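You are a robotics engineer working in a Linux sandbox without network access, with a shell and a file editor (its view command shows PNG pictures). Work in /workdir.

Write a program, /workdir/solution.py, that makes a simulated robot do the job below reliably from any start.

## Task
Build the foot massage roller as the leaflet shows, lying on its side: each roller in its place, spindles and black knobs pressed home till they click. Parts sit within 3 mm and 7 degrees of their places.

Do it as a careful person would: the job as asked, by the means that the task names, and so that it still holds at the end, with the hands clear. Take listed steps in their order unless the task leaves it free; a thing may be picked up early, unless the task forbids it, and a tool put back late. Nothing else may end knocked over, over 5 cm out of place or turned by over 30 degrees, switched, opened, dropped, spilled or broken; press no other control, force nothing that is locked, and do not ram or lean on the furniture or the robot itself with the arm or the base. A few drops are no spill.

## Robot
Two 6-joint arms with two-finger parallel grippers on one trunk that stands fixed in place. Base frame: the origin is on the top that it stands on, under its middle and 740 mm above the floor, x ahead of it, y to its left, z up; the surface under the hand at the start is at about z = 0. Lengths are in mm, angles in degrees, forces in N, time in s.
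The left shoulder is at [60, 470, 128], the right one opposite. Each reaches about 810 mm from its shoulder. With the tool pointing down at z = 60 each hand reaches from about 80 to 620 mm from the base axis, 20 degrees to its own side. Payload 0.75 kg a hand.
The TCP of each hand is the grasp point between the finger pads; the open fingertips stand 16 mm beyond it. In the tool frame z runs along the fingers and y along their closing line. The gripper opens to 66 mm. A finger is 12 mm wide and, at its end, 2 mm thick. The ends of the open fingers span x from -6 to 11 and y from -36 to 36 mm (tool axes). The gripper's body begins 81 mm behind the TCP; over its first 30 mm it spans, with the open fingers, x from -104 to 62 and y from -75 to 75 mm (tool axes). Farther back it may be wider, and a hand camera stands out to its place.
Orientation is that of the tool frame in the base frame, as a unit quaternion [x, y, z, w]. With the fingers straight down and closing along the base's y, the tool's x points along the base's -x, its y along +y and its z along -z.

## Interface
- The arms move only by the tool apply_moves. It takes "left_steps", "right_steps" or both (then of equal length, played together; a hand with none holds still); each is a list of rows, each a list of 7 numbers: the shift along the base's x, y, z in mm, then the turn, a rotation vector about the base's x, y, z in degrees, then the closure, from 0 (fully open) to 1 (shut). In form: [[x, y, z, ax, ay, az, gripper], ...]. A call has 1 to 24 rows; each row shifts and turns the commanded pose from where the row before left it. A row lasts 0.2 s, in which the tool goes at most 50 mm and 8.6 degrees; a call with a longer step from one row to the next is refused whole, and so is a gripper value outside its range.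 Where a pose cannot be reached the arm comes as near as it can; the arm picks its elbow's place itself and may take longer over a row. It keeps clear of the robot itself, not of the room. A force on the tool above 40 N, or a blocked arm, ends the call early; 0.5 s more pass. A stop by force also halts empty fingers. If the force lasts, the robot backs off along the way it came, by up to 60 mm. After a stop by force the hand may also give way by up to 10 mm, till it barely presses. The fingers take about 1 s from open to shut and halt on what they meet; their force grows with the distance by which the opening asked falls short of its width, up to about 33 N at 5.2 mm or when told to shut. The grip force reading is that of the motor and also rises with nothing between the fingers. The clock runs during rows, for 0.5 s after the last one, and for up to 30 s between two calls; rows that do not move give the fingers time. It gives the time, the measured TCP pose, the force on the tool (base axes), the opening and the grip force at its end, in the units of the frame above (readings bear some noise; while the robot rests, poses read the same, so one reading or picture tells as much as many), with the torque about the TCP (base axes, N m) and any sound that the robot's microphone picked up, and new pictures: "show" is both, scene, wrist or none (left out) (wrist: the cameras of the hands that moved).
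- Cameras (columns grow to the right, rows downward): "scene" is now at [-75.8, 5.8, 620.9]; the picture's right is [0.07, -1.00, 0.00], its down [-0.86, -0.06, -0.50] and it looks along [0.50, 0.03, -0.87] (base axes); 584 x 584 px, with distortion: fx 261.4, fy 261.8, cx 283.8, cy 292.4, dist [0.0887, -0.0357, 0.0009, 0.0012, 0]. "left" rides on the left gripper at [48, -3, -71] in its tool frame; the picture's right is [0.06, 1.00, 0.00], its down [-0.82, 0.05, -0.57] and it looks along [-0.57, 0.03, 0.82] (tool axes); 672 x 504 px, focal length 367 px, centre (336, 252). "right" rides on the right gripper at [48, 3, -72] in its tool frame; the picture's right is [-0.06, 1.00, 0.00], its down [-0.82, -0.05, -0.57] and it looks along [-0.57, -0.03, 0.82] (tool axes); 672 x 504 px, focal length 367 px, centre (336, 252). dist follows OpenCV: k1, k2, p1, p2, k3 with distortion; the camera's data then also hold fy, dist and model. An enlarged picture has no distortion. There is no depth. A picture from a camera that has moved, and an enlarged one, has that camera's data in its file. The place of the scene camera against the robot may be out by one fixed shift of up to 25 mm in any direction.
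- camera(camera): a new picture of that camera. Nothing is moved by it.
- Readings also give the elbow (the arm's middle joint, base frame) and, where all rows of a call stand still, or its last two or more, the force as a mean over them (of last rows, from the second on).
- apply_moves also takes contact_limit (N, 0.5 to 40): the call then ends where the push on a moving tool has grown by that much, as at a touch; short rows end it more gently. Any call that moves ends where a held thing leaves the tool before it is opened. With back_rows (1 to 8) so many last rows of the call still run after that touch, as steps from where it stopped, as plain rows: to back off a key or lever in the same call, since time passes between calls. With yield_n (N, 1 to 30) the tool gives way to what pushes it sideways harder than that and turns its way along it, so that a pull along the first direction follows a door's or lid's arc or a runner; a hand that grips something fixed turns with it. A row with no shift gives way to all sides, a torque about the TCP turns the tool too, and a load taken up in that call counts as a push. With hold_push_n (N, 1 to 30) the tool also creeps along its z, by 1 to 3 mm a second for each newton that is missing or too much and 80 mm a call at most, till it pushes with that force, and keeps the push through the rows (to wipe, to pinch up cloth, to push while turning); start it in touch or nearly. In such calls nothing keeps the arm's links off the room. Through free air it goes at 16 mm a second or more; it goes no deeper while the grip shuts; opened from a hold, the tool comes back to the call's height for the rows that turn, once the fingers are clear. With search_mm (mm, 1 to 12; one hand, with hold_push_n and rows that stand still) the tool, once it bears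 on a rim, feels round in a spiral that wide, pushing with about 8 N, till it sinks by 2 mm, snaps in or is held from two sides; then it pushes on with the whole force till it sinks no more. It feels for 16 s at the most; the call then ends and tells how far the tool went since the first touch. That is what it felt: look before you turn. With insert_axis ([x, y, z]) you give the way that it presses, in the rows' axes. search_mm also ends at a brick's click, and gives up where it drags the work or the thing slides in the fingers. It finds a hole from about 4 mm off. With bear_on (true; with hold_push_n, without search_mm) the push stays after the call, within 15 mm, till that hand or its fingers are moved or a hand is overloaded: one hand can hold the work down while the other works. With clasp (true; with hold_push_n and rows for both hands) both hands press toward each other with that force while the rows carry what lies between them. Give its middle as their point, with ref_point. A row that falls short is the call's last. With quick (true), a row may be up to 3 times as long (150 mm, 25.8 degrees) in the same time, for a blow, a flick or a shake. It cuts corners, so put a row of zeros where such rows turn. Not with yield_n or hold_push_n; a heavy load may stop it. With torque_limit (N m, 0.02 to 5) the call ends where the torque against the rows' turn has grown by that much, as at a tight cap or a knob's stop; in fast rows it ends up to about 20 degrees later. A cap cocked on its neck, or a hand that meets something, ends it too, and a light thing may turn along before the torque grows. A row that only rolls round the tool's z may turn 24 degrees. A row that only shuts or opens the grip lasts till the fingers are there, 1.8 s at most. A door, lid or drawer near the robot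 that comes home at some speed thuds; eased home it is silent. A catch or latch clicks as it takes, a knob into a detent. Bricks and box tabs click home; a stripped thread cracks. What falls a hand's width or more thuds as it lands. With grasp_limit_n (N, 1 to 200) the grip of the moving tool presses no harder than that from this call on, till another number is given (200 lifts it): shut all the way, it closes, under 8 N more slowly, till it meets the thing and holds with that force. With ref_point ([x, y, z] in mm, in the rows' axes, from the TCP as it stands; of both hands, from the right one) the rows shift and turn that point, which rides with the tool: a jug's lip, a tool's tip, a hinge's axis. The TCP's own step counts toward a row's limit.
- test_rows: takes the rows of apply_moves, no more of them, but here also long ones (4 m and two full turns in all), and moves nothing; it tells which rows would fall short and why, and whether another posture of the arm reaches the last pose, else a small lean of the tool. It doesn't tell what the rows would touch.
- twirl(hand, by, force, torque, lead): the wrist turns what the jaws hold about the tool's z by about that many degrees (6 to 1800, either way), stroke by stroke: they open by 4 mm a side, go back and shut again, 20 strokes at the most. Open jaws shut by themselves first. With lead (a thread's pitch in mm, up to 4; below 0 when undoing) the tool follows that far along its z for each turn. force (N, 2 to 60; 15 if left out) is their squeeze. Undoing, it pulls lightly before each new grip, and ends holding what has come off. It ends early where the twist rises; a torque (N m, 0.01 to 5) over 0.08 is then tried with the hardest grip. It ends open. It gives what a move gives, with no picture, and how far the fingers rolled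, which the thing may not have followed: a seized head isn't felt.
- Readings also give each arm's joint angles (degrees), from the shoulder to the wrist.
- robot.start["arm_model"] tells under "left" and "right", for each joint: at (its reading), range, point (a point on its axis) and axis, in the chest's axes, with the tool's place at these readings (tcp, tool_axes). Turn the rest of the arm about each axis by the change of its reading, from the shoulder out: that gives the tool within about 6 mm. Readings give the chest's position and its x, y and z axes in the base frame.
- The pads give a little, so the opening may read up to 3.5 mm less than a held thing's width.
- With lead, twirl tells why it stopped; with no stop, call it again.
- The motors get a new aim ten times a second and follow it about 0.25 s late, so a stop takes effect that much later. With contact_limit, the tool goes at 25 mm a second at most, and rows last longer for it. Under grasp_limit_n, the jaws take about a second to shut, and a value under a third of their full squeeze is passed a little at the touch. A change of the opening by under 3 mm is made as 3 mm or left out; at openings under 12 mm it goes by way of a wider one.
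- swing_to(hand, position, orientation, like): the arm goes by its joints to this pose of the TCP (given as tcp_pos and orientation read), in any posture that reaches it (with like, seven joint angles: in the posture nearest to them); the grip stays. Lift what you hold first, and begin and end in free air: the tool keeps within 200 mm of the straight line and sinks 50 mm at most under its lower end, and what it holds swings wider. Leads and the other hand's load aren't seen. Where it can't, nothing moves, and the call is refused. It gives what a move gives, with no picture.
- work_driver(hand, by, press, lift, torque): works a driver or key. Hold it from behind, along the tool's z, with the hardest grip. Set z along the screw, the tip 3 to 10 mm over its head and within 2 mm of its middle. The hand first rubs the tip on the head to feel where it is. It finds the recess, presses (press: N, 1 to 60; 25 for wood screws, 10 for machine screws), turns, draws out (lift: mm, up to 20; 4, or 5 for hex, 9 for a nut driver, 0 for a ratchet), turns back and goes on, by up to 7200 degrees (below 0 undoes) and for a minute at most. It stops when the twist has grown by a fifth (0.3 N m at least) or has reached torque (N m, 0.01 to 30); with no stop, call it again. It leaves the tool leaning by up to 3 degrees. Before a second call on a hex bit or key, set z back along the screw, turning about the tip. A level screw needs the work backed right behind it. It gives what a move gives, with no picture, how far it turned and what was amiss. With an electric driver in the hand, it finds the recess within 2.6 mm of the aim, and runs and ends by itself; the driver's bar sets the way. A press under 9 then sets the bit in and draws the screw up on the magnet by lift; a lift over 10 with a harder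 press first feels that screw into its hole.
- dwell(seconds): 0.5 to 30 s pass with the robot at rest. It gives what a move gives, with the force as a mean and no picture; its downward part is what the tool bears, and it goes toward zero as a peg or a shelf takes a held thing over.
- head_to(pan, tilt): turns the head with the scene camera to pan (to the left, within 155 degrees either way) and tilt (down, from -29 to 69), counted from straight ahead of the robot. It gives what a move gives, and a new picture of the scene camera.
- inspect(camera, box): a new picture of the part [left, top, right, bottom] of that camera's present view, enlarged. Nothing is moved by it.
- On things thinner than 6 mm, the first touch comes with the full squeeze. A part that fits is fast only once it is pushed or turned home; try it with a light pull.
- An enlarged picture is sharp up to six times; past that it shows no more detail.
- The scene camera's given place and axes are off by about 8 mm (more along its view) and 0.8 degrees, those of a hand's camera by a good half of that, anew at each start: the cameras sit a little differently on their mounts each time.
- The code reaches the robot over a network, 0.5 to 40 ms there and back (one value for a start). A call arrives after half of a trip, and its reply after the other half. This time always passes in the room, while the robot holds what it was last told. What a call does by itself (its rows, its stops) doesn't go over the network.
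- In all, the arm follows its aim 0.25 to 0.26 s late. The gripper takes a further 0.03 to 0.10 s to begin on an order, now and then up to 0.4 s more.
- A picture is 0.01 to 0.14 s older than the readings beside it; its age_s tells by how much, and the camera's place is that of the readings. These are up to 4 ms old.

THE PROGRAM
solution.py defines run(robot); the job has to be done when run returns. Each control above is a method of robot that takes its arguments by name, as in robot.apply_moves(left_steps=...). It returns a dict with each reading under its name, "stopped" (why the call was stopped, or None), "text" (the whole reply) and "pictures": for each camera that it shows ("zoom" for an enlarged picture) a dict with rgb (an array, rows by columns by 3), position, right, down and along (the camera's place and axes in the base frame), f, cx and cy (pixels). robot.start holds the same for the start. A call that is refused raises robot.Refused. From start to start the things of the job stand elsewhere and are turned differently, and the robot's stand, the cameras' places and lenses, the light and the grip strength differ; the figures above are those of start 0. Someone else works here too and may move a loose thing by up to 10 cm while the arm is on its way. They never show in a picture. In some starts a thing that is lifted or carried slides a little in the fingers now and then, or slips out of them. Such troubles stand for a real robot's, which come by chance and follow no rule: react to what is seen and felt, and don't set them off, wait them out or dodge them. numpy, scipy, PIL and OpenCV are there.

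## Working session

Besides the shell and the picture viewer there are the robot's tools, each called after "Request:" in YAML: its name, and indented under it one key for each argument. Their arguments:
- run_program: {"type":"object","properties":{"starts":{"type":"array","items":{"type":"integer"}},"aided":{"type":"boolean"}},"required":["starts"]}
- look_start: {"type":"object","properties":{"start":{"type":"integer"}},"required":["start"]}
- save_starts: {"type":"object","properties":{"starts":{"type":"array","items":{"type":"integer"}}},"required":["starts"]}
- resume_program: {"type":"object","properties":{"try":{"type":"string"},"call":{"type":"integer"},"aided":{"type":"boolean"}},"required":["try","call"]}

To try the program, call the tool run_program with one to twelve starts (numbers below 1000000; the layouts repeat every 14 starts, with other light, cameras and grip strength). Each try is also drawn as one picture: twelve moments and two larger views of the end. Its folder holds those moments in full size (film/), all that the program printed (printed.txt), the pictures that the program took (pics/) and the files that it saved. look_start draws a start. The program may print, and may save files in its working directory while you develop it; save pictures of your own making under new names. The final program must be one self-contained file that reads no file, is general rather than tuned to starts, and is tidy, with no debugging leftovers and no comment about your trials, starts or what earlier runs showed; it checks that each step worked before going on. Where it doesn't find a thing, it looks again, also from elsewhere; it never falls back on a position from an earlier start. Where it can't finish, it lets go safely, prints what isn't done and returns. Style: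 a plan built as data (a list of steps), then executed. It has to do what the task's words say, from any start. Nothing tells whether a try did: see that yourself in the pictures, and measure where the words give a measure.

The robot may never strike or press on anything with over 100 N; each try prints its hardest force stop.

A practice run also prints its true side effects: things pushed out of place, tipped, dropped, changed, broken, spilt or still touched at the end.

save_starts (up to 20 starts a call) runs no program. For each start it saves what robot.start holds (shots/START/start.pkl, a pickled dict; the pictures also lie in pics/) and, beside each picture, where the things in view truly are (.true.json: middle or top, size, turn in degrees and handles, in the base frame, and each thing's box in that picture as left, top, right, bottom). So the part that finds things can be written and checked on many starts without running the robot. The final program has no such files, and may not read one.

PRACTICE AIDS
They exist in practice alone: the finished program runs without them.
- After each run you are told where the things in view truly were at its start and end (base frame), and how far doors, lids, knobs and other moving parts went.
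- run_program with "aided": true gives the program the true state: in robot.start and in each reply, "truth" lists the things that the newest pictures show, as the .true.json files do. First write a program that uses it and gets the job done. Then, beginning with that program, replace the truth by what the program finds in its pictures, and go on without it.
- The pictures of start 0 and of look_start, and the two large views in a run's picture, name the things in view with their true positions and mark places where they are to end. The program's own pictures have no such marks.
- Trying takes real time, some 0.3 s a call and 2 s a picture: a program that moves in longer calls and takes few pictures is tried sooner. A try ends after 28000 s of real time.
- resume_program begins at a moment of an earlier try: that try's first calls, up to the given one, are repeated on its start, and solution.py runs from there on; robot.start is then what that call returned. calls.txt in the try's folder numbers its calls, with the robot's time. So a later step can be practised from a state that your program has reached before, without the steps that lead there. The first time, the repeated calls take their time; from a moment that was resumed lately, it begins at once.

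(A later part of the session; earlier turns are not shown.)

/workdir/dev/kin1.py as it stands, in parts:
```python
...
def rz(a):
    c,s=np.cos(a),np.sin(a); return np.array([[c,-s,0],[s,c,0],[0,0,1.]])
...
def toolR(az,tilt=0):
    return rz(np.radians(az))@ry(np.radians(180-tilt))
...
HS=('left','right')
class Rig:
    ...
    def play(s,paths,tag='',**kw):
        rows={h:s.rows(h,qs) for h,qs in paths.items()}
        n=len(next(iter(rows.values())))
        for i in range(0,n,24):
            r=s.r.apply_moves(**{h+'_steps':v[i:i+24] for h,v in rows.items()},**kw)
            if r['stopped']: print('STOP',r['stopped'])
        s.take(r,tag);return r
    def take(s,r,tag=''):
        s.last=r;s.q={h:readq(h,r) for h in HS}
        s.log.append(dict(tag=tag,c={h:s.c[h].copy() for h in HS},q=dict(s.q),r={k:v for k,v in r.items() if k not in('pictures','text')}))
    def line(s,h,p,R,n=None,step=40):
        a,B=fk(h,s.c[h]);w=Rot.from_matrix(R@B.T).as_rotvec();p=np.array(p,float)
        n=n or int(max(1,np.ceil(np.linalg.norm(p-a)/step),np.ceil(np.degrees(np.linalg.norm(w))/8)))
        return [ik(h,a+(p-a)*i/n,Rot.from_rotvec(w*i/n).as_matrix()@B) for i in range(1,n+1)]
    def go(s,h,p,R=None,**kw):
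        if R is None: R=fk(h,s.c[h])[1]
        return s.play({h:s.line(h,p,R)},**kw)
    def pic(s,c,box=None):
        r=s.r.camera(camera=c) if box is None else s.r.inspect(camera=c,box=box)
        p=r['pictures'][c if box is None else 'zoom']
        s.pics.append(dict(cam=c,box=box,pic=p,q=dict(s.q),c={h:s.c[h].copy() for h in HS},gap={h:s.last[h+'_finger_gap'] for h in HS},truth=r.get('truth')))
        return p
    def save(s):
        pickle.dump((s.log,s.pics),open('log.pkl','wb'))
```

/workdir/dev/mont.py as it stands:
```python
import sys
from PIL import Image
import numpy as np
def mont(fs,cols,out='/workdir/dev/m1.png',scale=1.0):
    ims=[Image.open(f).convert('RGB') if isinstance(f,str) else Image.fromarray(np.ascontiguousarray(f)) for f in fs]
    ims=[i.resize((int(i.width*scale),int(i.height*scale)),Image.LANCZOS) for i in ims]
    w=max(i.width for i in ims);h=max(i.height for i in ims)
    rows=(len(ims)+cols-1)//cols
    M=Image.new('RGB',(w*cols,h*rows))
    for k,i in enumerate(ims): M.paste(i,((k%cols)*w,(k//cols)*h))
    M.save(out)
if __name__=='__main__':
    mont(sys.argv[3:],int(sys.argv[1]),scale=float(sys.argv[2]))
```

Request:
run_program:
  starts: [5,12]

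```text
start 5: the program ran to its end; ended at 187 s after 178 calls; force stops 0; side effects: none; picture: runs/004_start5/film.png
truly, at the start (base frame, mm): dark cheek middle [225.0, -6.0, 8.0], turned -79.0 degrees; pale cheek middle [102.0, -75.0, 7.0], turned -87.0 degrees; ball roller middle [196.0, 312.0, 18.0], turned -117.0 degrees; ribbed roller middle [43.0, 124.0, 18.0], turned -71.0 degrees; ball roller middle [194.0, 214.0, 18.0], turned -95.0 degrees; ribbed roller middle [194.0, -163.0, 18.0], turned -81.0 degrees; studded roller middle [21.0, 246.0, 18.0], turned -104.0 degrees; ribbed roller middle [126.0, 188.0, 18.0], turned -75.0 degrees; spool roller middle [29.0, -111.0, 27.0], turned -79.0 degrees; spool roller middle [222.0, -355.0, 27.0], turned -114.0 degrees; studded roller middle [57.0, -229.0, 18.0], turned -99.0 degrees; ball roller middle [187.0, -238.0, 18.0], turned -80.0 degrees; studded roller middle [205.0, -296.0, 18.0], turned -72.0 degrees; wooden spindle middle [330.0, 307.0, 78.0], turned -105.0 degrees; end knob middle [253.0, -191.0, 10.0], turned -76.0 degrees; wooden spindle middle [318.0, 265.0, 78.0], turned -105.0 degrees
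truly, at the end (base frame, mm): dark cheek middle [225.0, -6.0, 8.0], turned -79.0 degrees; pale cheek middle [102.0, -75.0, 7.0], turned -87.0 degrees; ball roller middle [196.0, 312.0, 18.0], turned -117.0 degrees; ribbed roller middle [43.0, 124.0, 18.0], turned -71.0 degrees; ball roller middle [194.0, 214.0, 18.0], turned -95.0 degrees; ribbed roller middle [194.0, -163.0, 18.0], turned -81.0 degrees; studded roller middle [21.0, 246.0, 18.0], turned -104.0 degrees; ribbed roller middle [126.0, 188.0, 18.0], turned -75.0 degrees; spool roller middle [29.0, -111.0, 27.0], turned -79.0 degrees; spool roller middle [222.0, -355.0, 27.0], turned -114.0 degrees; studded roller middle [57.0, -229.0, 18.0], turned -99.0 degrees; ball roller middle [187.0, -238.0, 18.0], turned -80.0 degrees; studded roller middle [205.0, -296.0, 18.0], turned -72.0 degrees; wooden spindle middle [330.0, 307.0, 78.0], turned -105.0 degrees; end knob middle [253.0, -191.0, 10.0], turned -76.0 degrees; wooden spindle middle [318.0, 265.0, 78.0], turned -105.0 degrees
time_s: 187.3
left_tcp_pos: [147.3, 273.5, 136.8]
left_orientation: [0.575, 0.817, -0.012, 0.019]
left_ft_force: [4.7, -4.9, 2.7]
left_moment: [0.12, -0.02, -0.15]
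left_finger_gap: 65.9
left_finger_force: 0.0
left_joint angles: [65.9, -26.6, 0.0, 133.4, 0.1, 70.7, -4.4]
left_elbow: [27.1, 543.8, 423.0]
right_tcp_pos: [154.3, -286.8, 126.5]
right_orientation: [-0.591, 0.807, -0.015, -0.002]
right_ft_force: [-0.1, -1.2, -1.2]
right_moment: [0.17, 0.02, 0.09]
right_finger_gap: 65.9
right_finger_force: 0.1
right_joint angles: [64.1, -25.2, 0.0, 134.4, -1.4, 71.9, -7.9]
right_elbow: [28.0, -536.0, 425.1]
left joints allow a turn about the tool's z of: [170.0, -180.0]
right joints allow a turn about the tool's z of: [180.0, -160.0]
chest position: [0.1, 0.1, 127.8]
chest axes: [[1.0, 0.0, 0.0], [0.0, 1.0, 0.0], [0.0, 0.0, 1.0]]
head pan, tilt: [-3.7, 60.7]

start 12: the program ran to its end; ended at 189 s after 178 calls; force stops 0; side effects: none; picture: runs/004_start12/film.png
truly, at the start (base frame, mm): dark cheek middle [234.0, -39.0, 8.0], turned -105.0 degrees; pale cheek middle [116.0, -11.0, 7.0], turned -76.0 degrees; ball roller middle [230.0, 110.0, 18.0], turned -76.0 degrees; ribbed roller middle [99.0, 166.0, 18.0], turned -109.0 degrees; ball roller middle [48.0, 230.0, 18.0], turned -84.0 degrees; ribbed roller middle [339.0, -67.0, 18.0], turned -54.0 degrees; studded roller middle [135.0, 257.0, 18.0], turned -54.0 degrees; ribbed roller middle [320.0, 126.0, 18.0], turned -92.0 degrees; spool roller middle [24.0, -126.0, 27.0], turned -87.0 degrees; spool roller middle [4.0, -244.0, 27.0], turned -90.0 degrees; studded roller middle [139.0, -158.0, 18.0], turned -94.0 degrees; ball roller middle [225.0, -213.0, 18.0], turned -104.0 degrees; studded roller middle [83.0, -269.0, 18.0], turned -124.0 degrees; wooden spindle middle [307.0, 323.0, 78.0], turned -70.0 degrees; end knob middle [172.0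, -223.0, 10.0], turned -67.0 degrees; wooden spindle middle [322.0, 282.0, 78.0], turned -70.0 degrees
truly, at the end (base frame, mm): dark cheek middle [234.0, -39.0, 8.0], turned -105.0 degrees; pale cheek middle [116.0, -11.0, 7.0], turned -76.0 degrees; ball roller middle [230.0, 110.0, 18.0], turned -76.0 degrees; ribbed roller middle [99.0, 166.0, 18.0], turned -109.0 degrees; ball roller middle [48.0, 230.0, 18.0], turned -84.0 degrees; ribbed roller middle [339.0, -67.0, 18.0], turned -54.0 degrees; studded roller middle [135.0, 257.0, 18.0], turned -54.0 degrees; ribbed roller middle [320.0, 126.0, 18.0], turned -92.0 degrees; spool roller middle [24.0, -126.0, 27.0], turned -87.0 degrees; spool roller middle [4.0, -244.0, 27.0], turned -90.0 degrees; studded roller middle [139.0, -158.0, 18.0], turned -94.0 degrees; ball roller middle [225.0, -213.0, 18.0], turned -104.0 degrees; studded roller middle [83.0, -269.0, 18.0], turned -124.0 degrees; wooden spindle middle [307.0, 323.0, 78.0], turned -70.0 degrees; end knob middle [172.0, -223.0, 10.0], turned -67.0 degrees; wooden spindle middle [322.0, 282.0, 78.0], turned -70.0 degrees
time_s: 189.1
left_tcp_pos: [148.4, 275.0, 136.4]
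left_orientation: [0.574, 0.818, -0.014, 0.019]
left_ft_force: [2.4, -1.6, 1.4]
left_moment: [-0.03, -0.14, -0.12]
left_finger_gap: 66.0
left_finger_force: 0.1
left_joint angles: [65.4, -26.9, 0.0, 133.6, 0.2, 70.6, -4.8]
left_elbow: [26.0, 545.1, 422.9]
right_tcp_pos: [153.3, -287.1, 123.7]
right_orientation: [-0.591, 0.806, -0.017, -0.004]
right_ft_force: [-2.0, -0.8, -1.7]
right_moment: [0.15, 0.05, 0.06]
right_finger_gap: 66.0
right_finger_force: 0.0
right_joint angles: [64.4, -24.8, 0.0, 134.7, -1.5, 71.5, -7.6]
right_elbow: [28.9, -534.9, 425.1]
left joints allow a turn about the tool's z of: [170.0, -180.0]
right joints allow a turn about the tool's z of: [180.0, -160.0]
chest position: [-0.1, -0.0, 128.2]
chest axes: [[1.0, 0.0, 0.0], [0.0, 1.0, 0.0], [0.0, 0.0, 1.0]]
head pan, tilt: [1.1, 68.8]
```

```bash
cd /workdir; python3 -c "import matplotlib" ; cat > dev/plot.py <<'EOF'
import numpy as np, cv2
COL=[(0,0,220),(0,150,0),(220,0,0),(0,150,200),(200,0,200),(150,150,0),(0,0,0)]
def panel(series,title='',W=420,H=260):
    im=np.full((H,W,3),255,np.uint8)
    X=np.concatenate([np.asarray(s[0],float) for s in series]);Y=np.concatenate([np.asarray(s[1],float) for s in series])
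    x0,x1,y0,y1=np.nanmin(X),np.nanmax(X)+1e-9,np.nanmin(Y),np.nanmax(Y)+1e-9
    f=lambda x,y:(int(45+(x-x0)/(x1-x0)*(W-55)),int(H-20-(y-y0)/(y1-y0)*(H-40)))
    for t in np.linspace(0,1,5):
        y=y0+t*(y1-y0);cv2.line(im,f(x0,y),f(x1,y),(225,)*3);cv2.putText(im,f'{y:.3g}',(0,f(x0,y)[1]+3),0,0.38,(0,0,0))
        x=x0+t*(x1-x0);cv2.line(im,f(x,y0),f(x,y1),(225,)*3);cv2.putText(im,f'{x:.3g}',(f(x,y0)[0]-15,H-5),0,0.38,(0,0,0))
    for i,s in enumerate(series):
        P=[f(x,y) for x,y in zip(s[0],s[1]) if np.isfinite(x+y)]
        for p in P: cv2.circle(im,p,2,COL[i%7],-1)
        if len(s)>2:
            for a,b in zip(P,P[1:]): cv2.line(im,a,b,COL[i%7],1,cv2.LINE_AA)
    cv2.putText(im,title,(50,12),0,0.45,(0,0,0));return im
def grid(ps,cols,out='/workdir/dev/m1.png'):
    ps=list(ps)
    while len(ps)%cols: ps.append(ps[0]*0)
    cv2.imwrite(out,np.vstack([np.hstack(ps[i:i+cols]) for i in range(0,len(ps),cols)]))
EOF
python3 - <<'EOF'
import sys,pickle; sys.path.insert(0,'dev')
from plot import *
ps=[]
L=[pickle.load(open(f'runs/004_start{s}/log.pkl','rb'))[0] for s in (5,12)]
for tag in('tri0','tri1'):
  for j in range(6):
    ser=[]
    for log in L:
        for h in('left','right'):
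            e=[l for l in log if l['tag']==tag]
            c=np.degrees([l['c'][h][j] for l in e]);q=np.degrees([l['q'][h][j] for l in e])
            ser.append((c-c[-1],q-c[-1],'-'))
    ps.append(panel(ser,f'{tag} J{j+1} q vs cmd'))
grid(ps,3)
EOF
```

```text
Traceback (most recent call last):
  File "<string>", line 1, in <module>
    import matplotlib
ModuleNotFoundError: No module named 'matplotlib'
```

View /workdir/dev/m1.png

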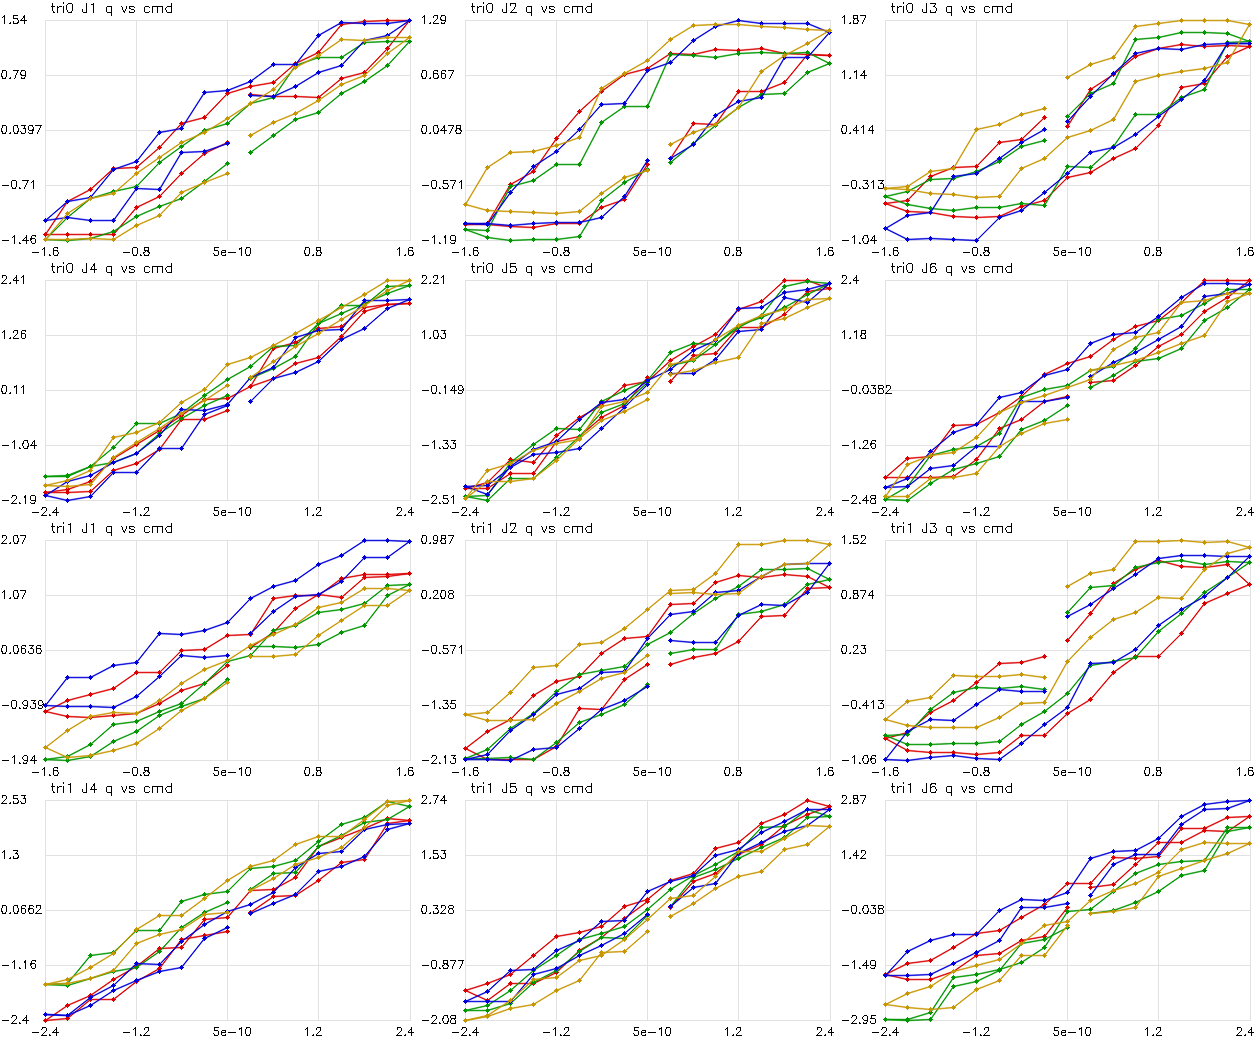

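```bash
cd /workdir; python3 - <<'EOF'
import sys,pickle; sys.path.insert(0,'dev')
import numpy as np
np.set_printoptions(precision=2,suppress=True,linewidth=200)
log=pickle.load(open(f'runs/004_start5/log.pkl','rb'))[0]
for i,l in enumerate(log):
    if l['tag']=='dwell' and i<110:
        for h in('left',): print(np.degrees(l['q'][h]-log[i-1]['q'][h]),'e',np.degrees(l['c'][h]-l['q'][h]))
EOF
cat dev/kin1.py > solution.py; cat >> solution.py <<'EOF'
def run(robot):
    g=Rig(robot); rng=np.random.default_rng(1)
    g.go('left',[250,300,250],toolR(-45)); g.go('right',[250,-300,250],toolR(45))
    g.go('left',[200,130,190],toolR(-70));g.go('right',[200,-130,190],toolR(70))
    base={h:g.c[h].copy() for h in HS}
    seq=np.r_[np.arange(0,1.21,0.04),np.arange(1.2,-1.01,-0.04),np.arange(-1,0.8,0.04)]
    for a in seq: g.play({h:[base[h]+np.radians(a*np.ones(6))] for h in HS},tag=f'tri')
    for i in range(20):
        g.take(robot.dwell(seconds=1),'dwell')
    for j in range(6):
        for a in range(30):
            g.play({h:[g.c[h]+np.radians(0.06*np.eye(6)[j]*(-1 if j else 1))] for h in HS},tag=f'one{j}')
    g.save()
EOF
```

```text
[ 0.02  0.01 -0.07 -0.02 -0.07  0.01] e [ 0.11  0.5  -0.75  0.05 -0.11 -0.25]
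[ 0.   -0.02 -0.02 -0.01  0.32 -0.1 ] e [ 0.18 -0.68 -0.05  0.12  0.01 -0.47]
[-0.01  0.09  0.01  0.02  0.05 -0.04] e [-0.35  0.31  0.24  0.1   0.01 -0.58]
[ 0.01 -0.21 -0.13  0.28 -0.35 -0.2 ] e [ 0.25 -0.89 -0.25  0.13 -0.08 -0.21]
[-0.05  0.   -0.14 -0.02 -0.03 -0.08] e [-0.08 -0.23 -0.62  0.15  0.02 -0.58]
[-0.02 -0.02  0.14  0.02  0.06 -0.07] e [-0.39 -0.06 -0.03  0.11  0.25 -0.4 ]
[ 0.06 -0.02  0.04 -0.1   0.06  0.09] e [ 0.3  -0.62  0.24  0.    0.16  0.22]
[ 0.05  0.08 -0.15  0.03 -0.4   0.14] e [ 0.18  0.2  -0.67  0.21  0.28  0.08]
[ 0.04 -0.05 -0.16 -0.08  0.03  0.02] e [ 0.36 -0.82 -0.43 -0.11 -0.29 -0.05]
```

Request:
run_program:
  starts: [5]

```text
start 5: the program ran to its end; ended at 265 s after 336 calls; force stops 0; side effects: none; picture: runs/005_start5/film.png
truly, at the start (base frame, mm): dark cheek middle [225.0, -6.0, 8.0], turned -79.0 degrees; pale cheek middle [102.0, -75.0, 7.0], turned -87.0 degrees; ball roller middle [196.0, 312.0, 18.0], turned -117.0 degrees; ribbed roller middle [43.0, 124.0, 18.0], turned -71.0 degrees; ball roller middle [194.0, 214.0, 18.0], turned -95.0 degrees; ribbed roller middle [194.0, -163.0, 18.0], turned -81.0 degrees; studded roller middle [21.0, 246.0, 18.0], turned -104.0 degrees; ribbed roller middle [126.0, 188.0, 18.0], turned -75.0 degrees; spool roller middle [29.0, -111.0, 27.0], turned -79.0 degrees; spool roller middle [222.0, -355.0, 27.0], turned -114.0 degrees; studded roller middle [57.0, -229.0, 18.0], turned -99.0 degrees; ball roller middle [187.0, -238.0, 18.0], turned -80.0 degrees; studded roller middle [205.0, -296.0, 18.0], turned -72.0 degrees; wooden spindle middle [330.0, 307.0, 78.0], turned -105.0 degrees; end knob middle [253.0, -191.0, 10.0], turned -76.0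 degrees; wooden spindle middle [318.0, 265.0, 78.0], turned -105.0 degrees
truly, at the end (base frame, mm): dark cheek middle [225.0, -6.0, 8.0], turned -79.0 degrees; pale cheek middle [102.0, -75.0, 7.0], turned -87.0 degrees; ball roller middle [196.0, 312.0, 18.0], turned -117.0 degrees; ribbed roller middle [43.0, 124.0, 18.0], turned -71.0 degrees; ball roller middle [194.0, 214.0, 18.0], turned -95.0 degrees; ribbed roller middle [194.0, -163.0, 18.0], turned -81.0 degrees; studded roller middle [21.0, 246.0, 18.0], turned -104.0 degrees; ribbed roller middle [126.0, 188.0, 18.0], turned -75.0 degrees; spool roller middle [29.0, -111.0, 27.0], turned -79.0 degrees; spool roller middle [222.0, -355.0, 27.0], turned -114.0 degrees; studded roller middle [57.0, -229.0, 18.0], turned -99.0 degrees; ball roller middle [187.0, -238.0, 18.0], turned -80.0 degrees; studded roller middle [205.0, -296.0, 18.0], turned -72.0 degrees; wooden spindle middle [330.0, 307.0, 78.0], turned -105.0 degrees; end knob middle [253.0, -191.0, 10.0], turned -76.0 degrees; wooden spindle middle [318.0, 265.0, 78.0], turned -105.0 degrees
```

```bash
cd /workdir; python3 - <<'EOF'
import sys,pickle; sys.path.insert(0,'dev')
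from plot import *
ps=[]
log=pickle.load(open(f'runs/005_start5/log.pkl','rb'))[0]
for j in range(6):
    ser=[]
    for h in('left','right'):
        e=[l for l in log if l['tag']=='tri']
        c=np.degrees([l['c'][h][j] for l in e]);q=np.degrees([l['q'][h][j] for l in e])
        ser.append((c-c[0],q-c[0],'-'))
    ps.append(panel(ser,f'J{j+1} q vs cmd',W=560))
for j in range(6):
    ser=[]
    for h in('left','right'):
        e=[l for l in log if l['tag'][:3] in('dwe','one')]
        c=np.degrees([l['c'][h][j] for l in e]);q=np.degrees([l['q'][h][j] for l in e])
        ser.append((np.arange(len(e)),q-c[0],'-'))
    ser.append((np.arange(len(e)),c-c[0],'-'))
    ps.append(panel(ser,f'J{j+1} vs time',W=560))
grid(ps,3)
EOF
```

```text
(no output)
```

View /workdir/dev/m1.png

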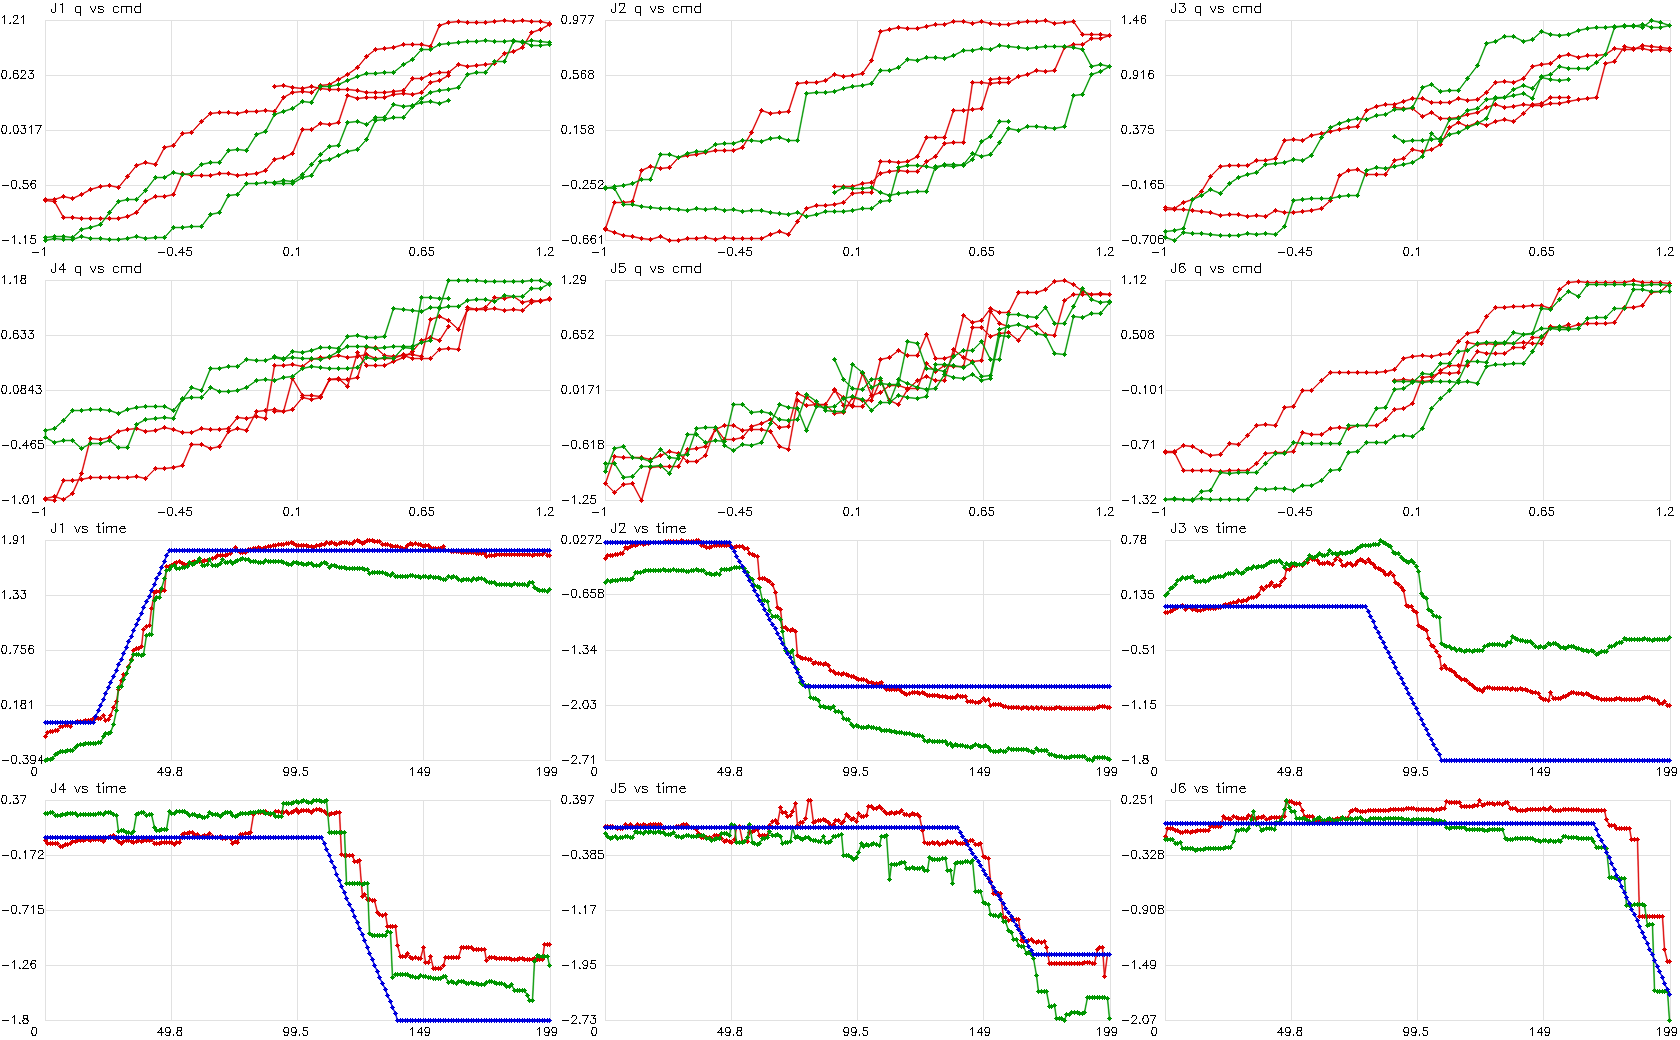

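```bash
cd /workdir; cat dev/kin1.py > solution.py; cat >> solution.py <<'EOF'
def run(robot):
    g=Rig(robot); rng=np.random.default_rng(1)
    g.pic('scene')
    robot.head_to(pan=0,tilt=65)
    g.pic('scene')
    for b in ([100,230,240,370],[220,230,360,370],[340,230,480,370]): g.pic('scene',b)
    for h,sg in(('left',1),('right',-1)):
        g.go(h,[250,300*sg,250],toolR(-45*sg))
        poses=[([200,130,190],-70,0),([200,100,120],-70,0),([220,100,150],-60,20),([220,40,150],-60,20),([220,-30,150],-60,25),([180,0,100],-90,20),([180,60,100],-120,0),([200,0,130],-160,0),([200,50,130],-20,0),
               ([150,200,150],-70,0),([120,260,130],-70,0),([120,300,150],-100,0),([150,300,200],-20,0),([150,200,200],-130,0),([180,200,200],-200,0),([180,150,120],-220,-20),([200,120,120],-230,-25),([200,130,190],-70,0)]
        for p,az,t in poses:
            g.go(h,[p[0],p[1]*sg,p[2]],toolR(az*sg,t)); g.take(robot.dwell(seconds=1)); g.pic(h)
        g.go(h,[200,100*sg,120],toolR(-70*sg,0))
        base=g.c[h].copy()
        for j in range(6):
            for a in (1.5,0.6,0,-0.6,-1.5,0):
                g.play({h:[base+np.radians(a*np.eye(6)[j])]}); g.take(robot.dwell(seconds=1)); g.pic(h); g.pics[-1]['tag']=j
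        g.go(h,[250,300*sg,250],toolR(-45*sg))
    g.save()
EOF
```

```text
(no output)
```

Request:
run_program:
  starts: [5]

```text
start 5: the program ran to its end; ended at 298 s after 336 calls; force stops 0; side effects: none; picture: runs/006_start5/film.png
truly, at the start (base frame, mm): dark cheek middle [225.0, -6.0, 8.0], turned -79.0 degrees; pale cheek middle [102.0, -75.0, 7.0], turned -87.0 degrees; ball roller middle [196.0, 312.0, 18.0], turned -117.0 degrees; ribbed roller middle [43.0, 124.0, 18.0], turned -71.0 degrees; ball roller middle [194.0, 214.0, 18.0], turned -95.0 degrees; ribbed roller middle [194.0, -163.0, 18.0], turned -81.0 degrees; studded roller middle [21.0, 246.0, 18.0], turned -104.0 degrees; ribbed roller middle [126.0, 188.0, 18.0], turned -75.0 degrees; spool roller middle [29.0, -111.0, 27.0], turned -79.0 degrees; spool roller middle [222.0, -355.0, 27.0], turned -114.0 degrees; studded roller middle [57.0, -229.0, 18.0], turned -99.0 degrees; ball roller middle [187.0, -238.0, 18.0], turned -80.0 degrees; studded roller middle [205.0, -296.0, 18.0], turned -72.0 degrees; wooden spindle middle [330.0, 307.0, 78.0], turned -105.0 degrees; end knob middle [253.0, -191.0, 10.0], turned -76.0 degrees; wooden spindle middle [318.0, 265.0, 78.0], turned -105.0 degrees
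truly, at the end (base frame, mm): dark cheek middle [225.0, -6.0, 8.0], turned -79.0 degrees; pale cheek middle [102.0, -75.0, 7.0], turned -87.0 degrees; ball roller middle [196.0, 312.0, 18.0], turned -117.0 degrees; ribbed roller middle [43.0, 124.0, 18.0], turned -71.0 degrees; ball roller middle [194.0, 214.0, 18.0], turned -95.0 degrees; ribbed roller middle [194.0, -163.0, 18.0], turned -81.0 degrees; studded roller middle [21.0, 246.0, 18.0], turned -104.0 degrees; ribbed roller middle [126.0, 188.0, 18.0], turned -75.0 degrees; spool roller middle [29.0, -111.0, 27.0], turned -79.0 degrees; spool roller middle [222.0, -355.0, 27.0], turned -114.0 degrees; studded roller middle [57.0, -229.0, 18.0], turned -99.0 degrees; ball roller middle [187.0, -238.0, 18.0], turned -80.0 degrees; studded roller middle [205.0, -296.0, 18.0], turned -72.0 degrees; wooden spindle middle [330.0, 307.0, 78.0], turned -105.0 degrees; end knob middle [253.0, -191.0, 10.0], turned -76.0 degrees; wooden spindle middle [318.0, 265.0, 78.0], turned -105.0 degrees
```

```bash
cd /workdir; cat > dev/ba0.py <<'EOF'
import sys,pickle; sys.path.insert(0,'/workdir/dev')
from kin1 import *
from mont import mont
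import cv2
def camT(p): return np.array(p['position']),Rot.from_matrix(np.c_[p['right'],p['down'],p['along']]).as_matrix()
def proj(p,X,T=None):
    o,R=T or camT(p); x=(np.atleast_2d(X)-o)@R
    u=x[:,:2]/x[:,2:]
    if 'dist' in p:
        k1,k2,p1,p2,k3=p['dist'];r2=(u**2).sum(1);a,b=u.T
        k=1+k1*r2+k2*r2**2+k3*r2**3
        u=np.c_[a*k+2*p1*a*b+p2*(r2+2*a*a),b*k+p1*(r2+2*b*b)+2*p2*a*b]
    return u*[p['f'],p.get('fy',p['f'])]+[p['cx'],p['cy']],x[:,2]
def marks(things):
    L=[]
    for t in things:
        c=np.array(t['centre'],float);c[2]=t['foot_top_z'][1]
        if 'cheek' in t['name']:
            R=rz(np.radians(t['yaw']))
            for x,y in((-69,3),(-23,8),(23,8),(69,3)): L.append(c+R@[x,y,0])
        elif 'roller' in t['name']: L.append(c)
    return np.array(L)
EOF
python3 - <<'EOF'
import sys; sys.path.insert(0,'dev')
from ba0 import *
import json
log,pics=pickle.load(open('runs/006_start5/log.pkl','rb'))
L=marks(json.load(open('shots/5/pics/000_scene.true.json'))['things'])
ims=[]
for k in [2,3,4,5,7,9,12,14,19,20,21,59,61,63,66,73]:
    p=pics[k]['pic'];im=p['rgb'].copy()
    u,z=proj(p,L)
    for a in u[z>0]: cv2.drawMarker(im,tuple(int(v) for v in a),(255,255,0),0,10)
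    ims.append(im)
mont(ims,4,scale=0.7)
EOF
```

```text
(no output)
```

View /workdir/dev/m1.png

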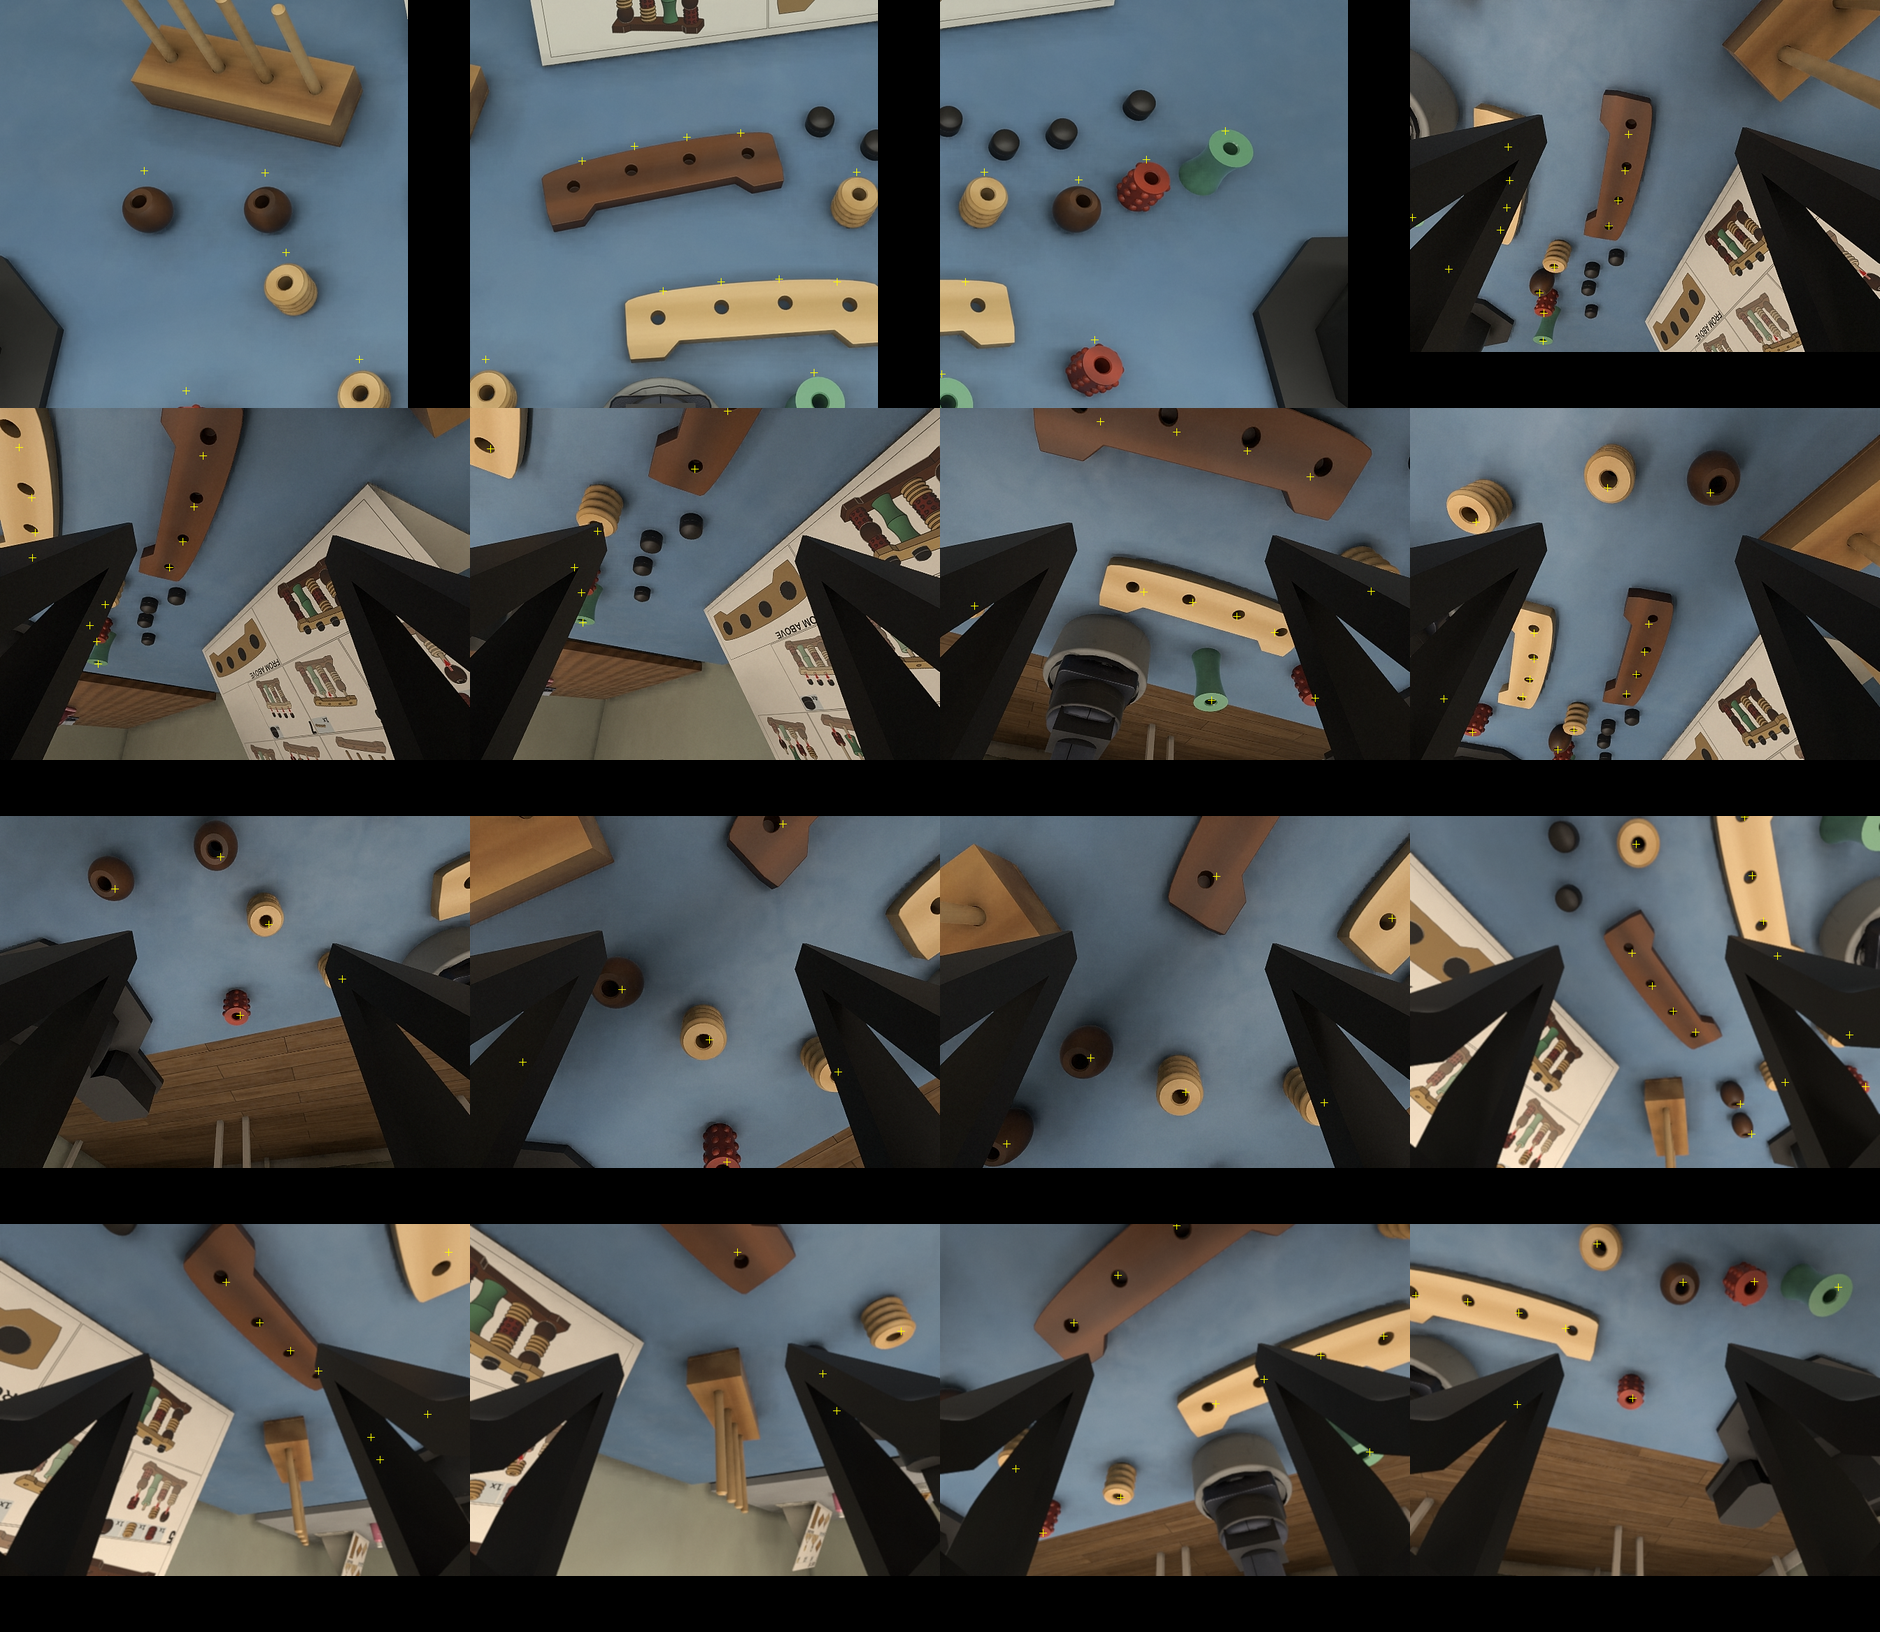

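```bash
cd /workdir; cat >> dev/ba0.py <<'EOF'
def back(p,u,z,T=None):
    o,R=T or camT(p); d=R@np.r_[(np.asarray(u)-[p['cx'],p['cy']])/p['f'],1]
    return o+d*(z-o[2])/d[2]
def rect(p,c,half,res,T=None):
    n=int(half/res);a=np.arange(-n,n+1)*res
    X=np.stack(np.meshgrid(a,a),-1).reshape(-1,2)+c[:2]
    u,z=proj(p,np.c_[X,np.full(len(X),c[2])],T)
    u=u.reshape(2*n+1,2*n+1,2).astype(np.float32)-0.5
    return cv2.remap(p['rgb'].astype(np.float32),u[...,0],u[...,1],cv2.INTER_LINEAR,borderValue=(np.nan,)*3),a
def hole(p,c,r,search,T=None):
    res=0.25
    im,a=rect(p,c,search+r+4,res,T)
    g=np.log(np.nan_to_num(im[...,0],nan=0)+8)
    k=np.arange(-int((r+2.5)/res),int((r+2.5)/res)+1)*res;rr=np.hypot(*np.meshgrid(k,k))
    ang=np.arctan2(*np.meshgrid(k,k));S=[]
    for s in range(6):
        sec=((ang+np.pi)/(2*np.pi)*6).astype(int)%6==s
        o=((rr>r+0.7)&(rr<r+2.5)&sec)*1.;i=((rr<r-0.5)&(rr>r-2.5)&sec)*1.
        S.append(cv2.filter2D(g,-1,(o/o.sum()-i/i.sum()).astype(np.float32)))
    S=np.min(S,0);S[np.hypot(*np.meshgrid(a,a))>search]=-9
    y,x=np.unravel_index(S.argmax(),S.shape);sc=S.max()
    c=c+[a[x],a[y],0]
    th=np.linspace(0,2*np.pi,48,endpoint=False);d=np.c_[np.cos(th),np.sin(th),0*th];rs=np.arange(r-2,r+2,0.05)
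    img=p['rgb'][...,0].astype(np.float32)
    for it in range(3):
        X=(c+d[:,None]*rs[None,:,None]).reshape(-1,3);u=proj(p,X,T)[0].reshape(48,-1,2).astype(np.float32)-0.5
        if u.min()<1 or u[...,0].max()>img.shape[1]-2 or u[...,1].max()>img.shape[0]-2: return None
        pr=cv2.remap(img,u[...,0],u[...,1],cv2.INTER_CUBIC)
        gr=np.maximum(np.gradient(cv2.GaussianBlur(pr,(0,1),5),axis=1),0)**3
        e=(gr*rs).sum(1)/(gr.sum(1)+1e-9)
        A=np.c_[d[:,:2],np.ones(48)];w=np.ones(48)
        for _ in range(5):
            x=np.linalg.lstsq(A*w[:,None],e*w,rcond=None)[0];w=1/np.sqrt(1+((A@x-e)/0.15)**2)
        c=c+[x[0],x[1],0]
    return c,sc,x[2],np.std(A@x-e)
EOF
python3 - <<'EOF'
import sys; sys.path.insert(0,'dev')
from ba0 import *
import json
from scipy.optimize import least_squares
log,pics=pickle.load(open('runs/006_start5/log.pkl','rb'))
L=marks(json.load(open('shots/5/pics/000_scene.true.json'))['things'])
obs=[]
for k,P in enumerate(pics):
    p=P['pic']
    if k<2: continue
    o,R=camT(p)
    if P['cam']=='scene': o=o+[-20,0,0]
    T=(o,R)
    for it,search in enumerate((11,4)):
        u,z=proj(p,L,T);found=[]
        for i in range(len(L)):
            d=L[i]-T[0]
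            if z[i]<30 or u[i].min()<0 or u[i,0]>p['rgb'].shape[1] or u[i,1]>p['rgb'].shape[0] or -d[2]/np.linalg.norm(d)<0.45: continue
            r=hole(p,L[i],5.8 if i>3 else 5.3,search,T)
            if r and r[1]>0.15 and r[3]<0.4: found.append((i,proj(p,r[0],T)[0][0],r[1:]))
        if len(found)<2: break
        def TT(x): return o+x[:3],Rot.from_rotvec(x[3:]).as_matrix()@R
        f=lambda x: np.r_[(proj(p,L[[a[0] for a in found]],TT(x))[0]-[a[1] for a in found]).ravel()/2,x[:3]/10,x[3:]/0.03]
        T=TT(least_squares(f,np.zeros(6),loss='soft_l1').x)
    if 'tag' not in P: print(k,P['cam'],[(a[0],round(float(a[2][1]),1)) for a in found])
    obs+=[(k,a[0],a[1]) for a in found]
pickle.dump((L,obs),open('dev/obs.pkl','wb'))
EOF
```

```text
2 scene []
3 scene []
4 scene []
5 left [(0, 5.4), (1, 5.3), (2, 5.2), (3, 5.2), (11, 5.3)]
6 left [(0, 5.3), (1, 5.2), (2, 5.1), (3, 5.1)]
7 left [(0, 5.5), (1, 5.3), (2, 5.2), (3, 5.0), (5, 5.8), (6, 5.6)]
8 left [(1, 5.3), (2, 5.2), (3, 5.0), (5, 5.8), (6, 5.7), (7, 5.5)]
9 left [(3, 5.4)]
10 left [(2, 5.4), (6, 5.7), (7, 5.6)]
11 left [(0, 5.4), (1, 5.3), (4, 5.8), (5, 5.7), (6, 5.5), (7, 5.4)]
12 left [(2, 5.3), (3, 5.2), (5, 5.8), (6, 5.7), (7, 5.7), (14, 5.6)]
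13 left [(0, 5.1), (1, 5.0), (2, 5.0)]
14 left [(0, 5.4), (1, 5.3), (2, 5.2), (3, 5.2), (4, 5.8), (5, 5.7), (6, 5.6), (7, 5.5), (9, 5.8), (10, 6.0), (13, 5.8)]
15 left [(0, 5.4), (1, 5.3), (2, 5.2), (4, 5.8), (5, 5.7), (8, 5.7), (10, 5.8), (12, 6.0), (13, 5.7)]
16 left [(0, 5.3), (1, 5.3), (2, 5.2), (4, 5.7), (5, 5.7), (8, 5.8), (9, 5.6), (13, 5.7)]
17 left [(8, 5.8), (10, 5.8), (13, 5.7)]
18 left [(0, 5.5), (4, 5.7), (5, 5.7), (6, 5.5), (7, 5.5), (9, 5.7), (12, 5.9), (13, 5.9)]
19 left [(8, 5.9), (10, 6.3), (12, 5.7), (13, 5.8)]
20 left [(10, 5.9), (13, 5.8)]
21 left [(0, 5.8), (4, 5.9), (10, 6.1), (13, 5.9)]
22 left [(0, 5.4), (1, 5.3), (2, 5.3), (11, 5.4), (17, 5.2)]
59 right [(0, 4.9), (1, 4.8), (2, 4.9), (3, 5.1), (5, 5.5), (6, 5.5), (10, 5.2), (11, 5.5)]
60 right [(0, 4.7), (1, 4.8), (2, 5.0), (3, 5.2), (5, 5.5), (6, 5.6)]
61 right [(1, 4.9), (2, 5.0), (3, 5.2), (4, 5.4)]
62 right [(0, 4.7), (1, 4.7), (2, 4.9)]
63 right [(0, 5.3), (13, 5.4)]
64 right [(0, 5.1), (1, 5.2), (4, 5.7)]
65 right [(2, 5.3), (3, 5.3), (4, 5.3), (5, 5.4), (6, 5.5)]
66 right [(0, 5.2), (1, 5.2), (7, 5.4), (9, 5.3)]
67 right [(1, 4.8), (2, 4.8), (3, 4.8)]
68 right [(0, 4.7), (1, 4.8), (2, 4.7), (3, 4.9), (4, 5.2), (5, 5.3), (6, 5.4), (7, 5.6), (11, 5.5), (14, 5.2), (17, 5.8)]
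69 right [(0, 4.8), (1, 4.8), (2, 4.8), (3, 4.8), (4, 5.2), (5, 5.3), (6, 5.3), (7, 5.5), (11, 5.3), (16, 5.7), (17, 5.6), (18, 5.6)]
70 right [(0, 4.8), (1, 4.7), (2, 4.7), (4, 5.2), (5, 5.3), (6, 5.3), (7, 5.4), (11, 5.3), (14, 5.2), (16, 5.6), (18, 5.7)]
71 right [(6, 5.5), (7, 5.6), (15, 5.6), (17, 5.6), (18, 5.4)]
72 right [(2, 5.0), (3, 5.1), (5, 5.3), (6, 5.3), (7, 5.4), (9, 5.2), (11, 5.5), (14, 5.4), (16, 5.6)]
73 right [(5, 5.5), (6, 5.4), (7, 5.4), (11, 5.5), (15, 5.8), (16, 5.5), (17, 5.9), (18, 5.6)]
74 right [(5, 5.6), (11, 5.4), (16, 5.5)]
75 right [(3, 5.5), (4, 5.2), (7, 5.3), (11, 5.6), (17, 5.7)]
76 right [(0, 4.8), (1, 4.9), (2, 4.9), (3, 5.1), (5, 5.5), (6, 5.5), (10, 5.3), (11, 5.5)]
```

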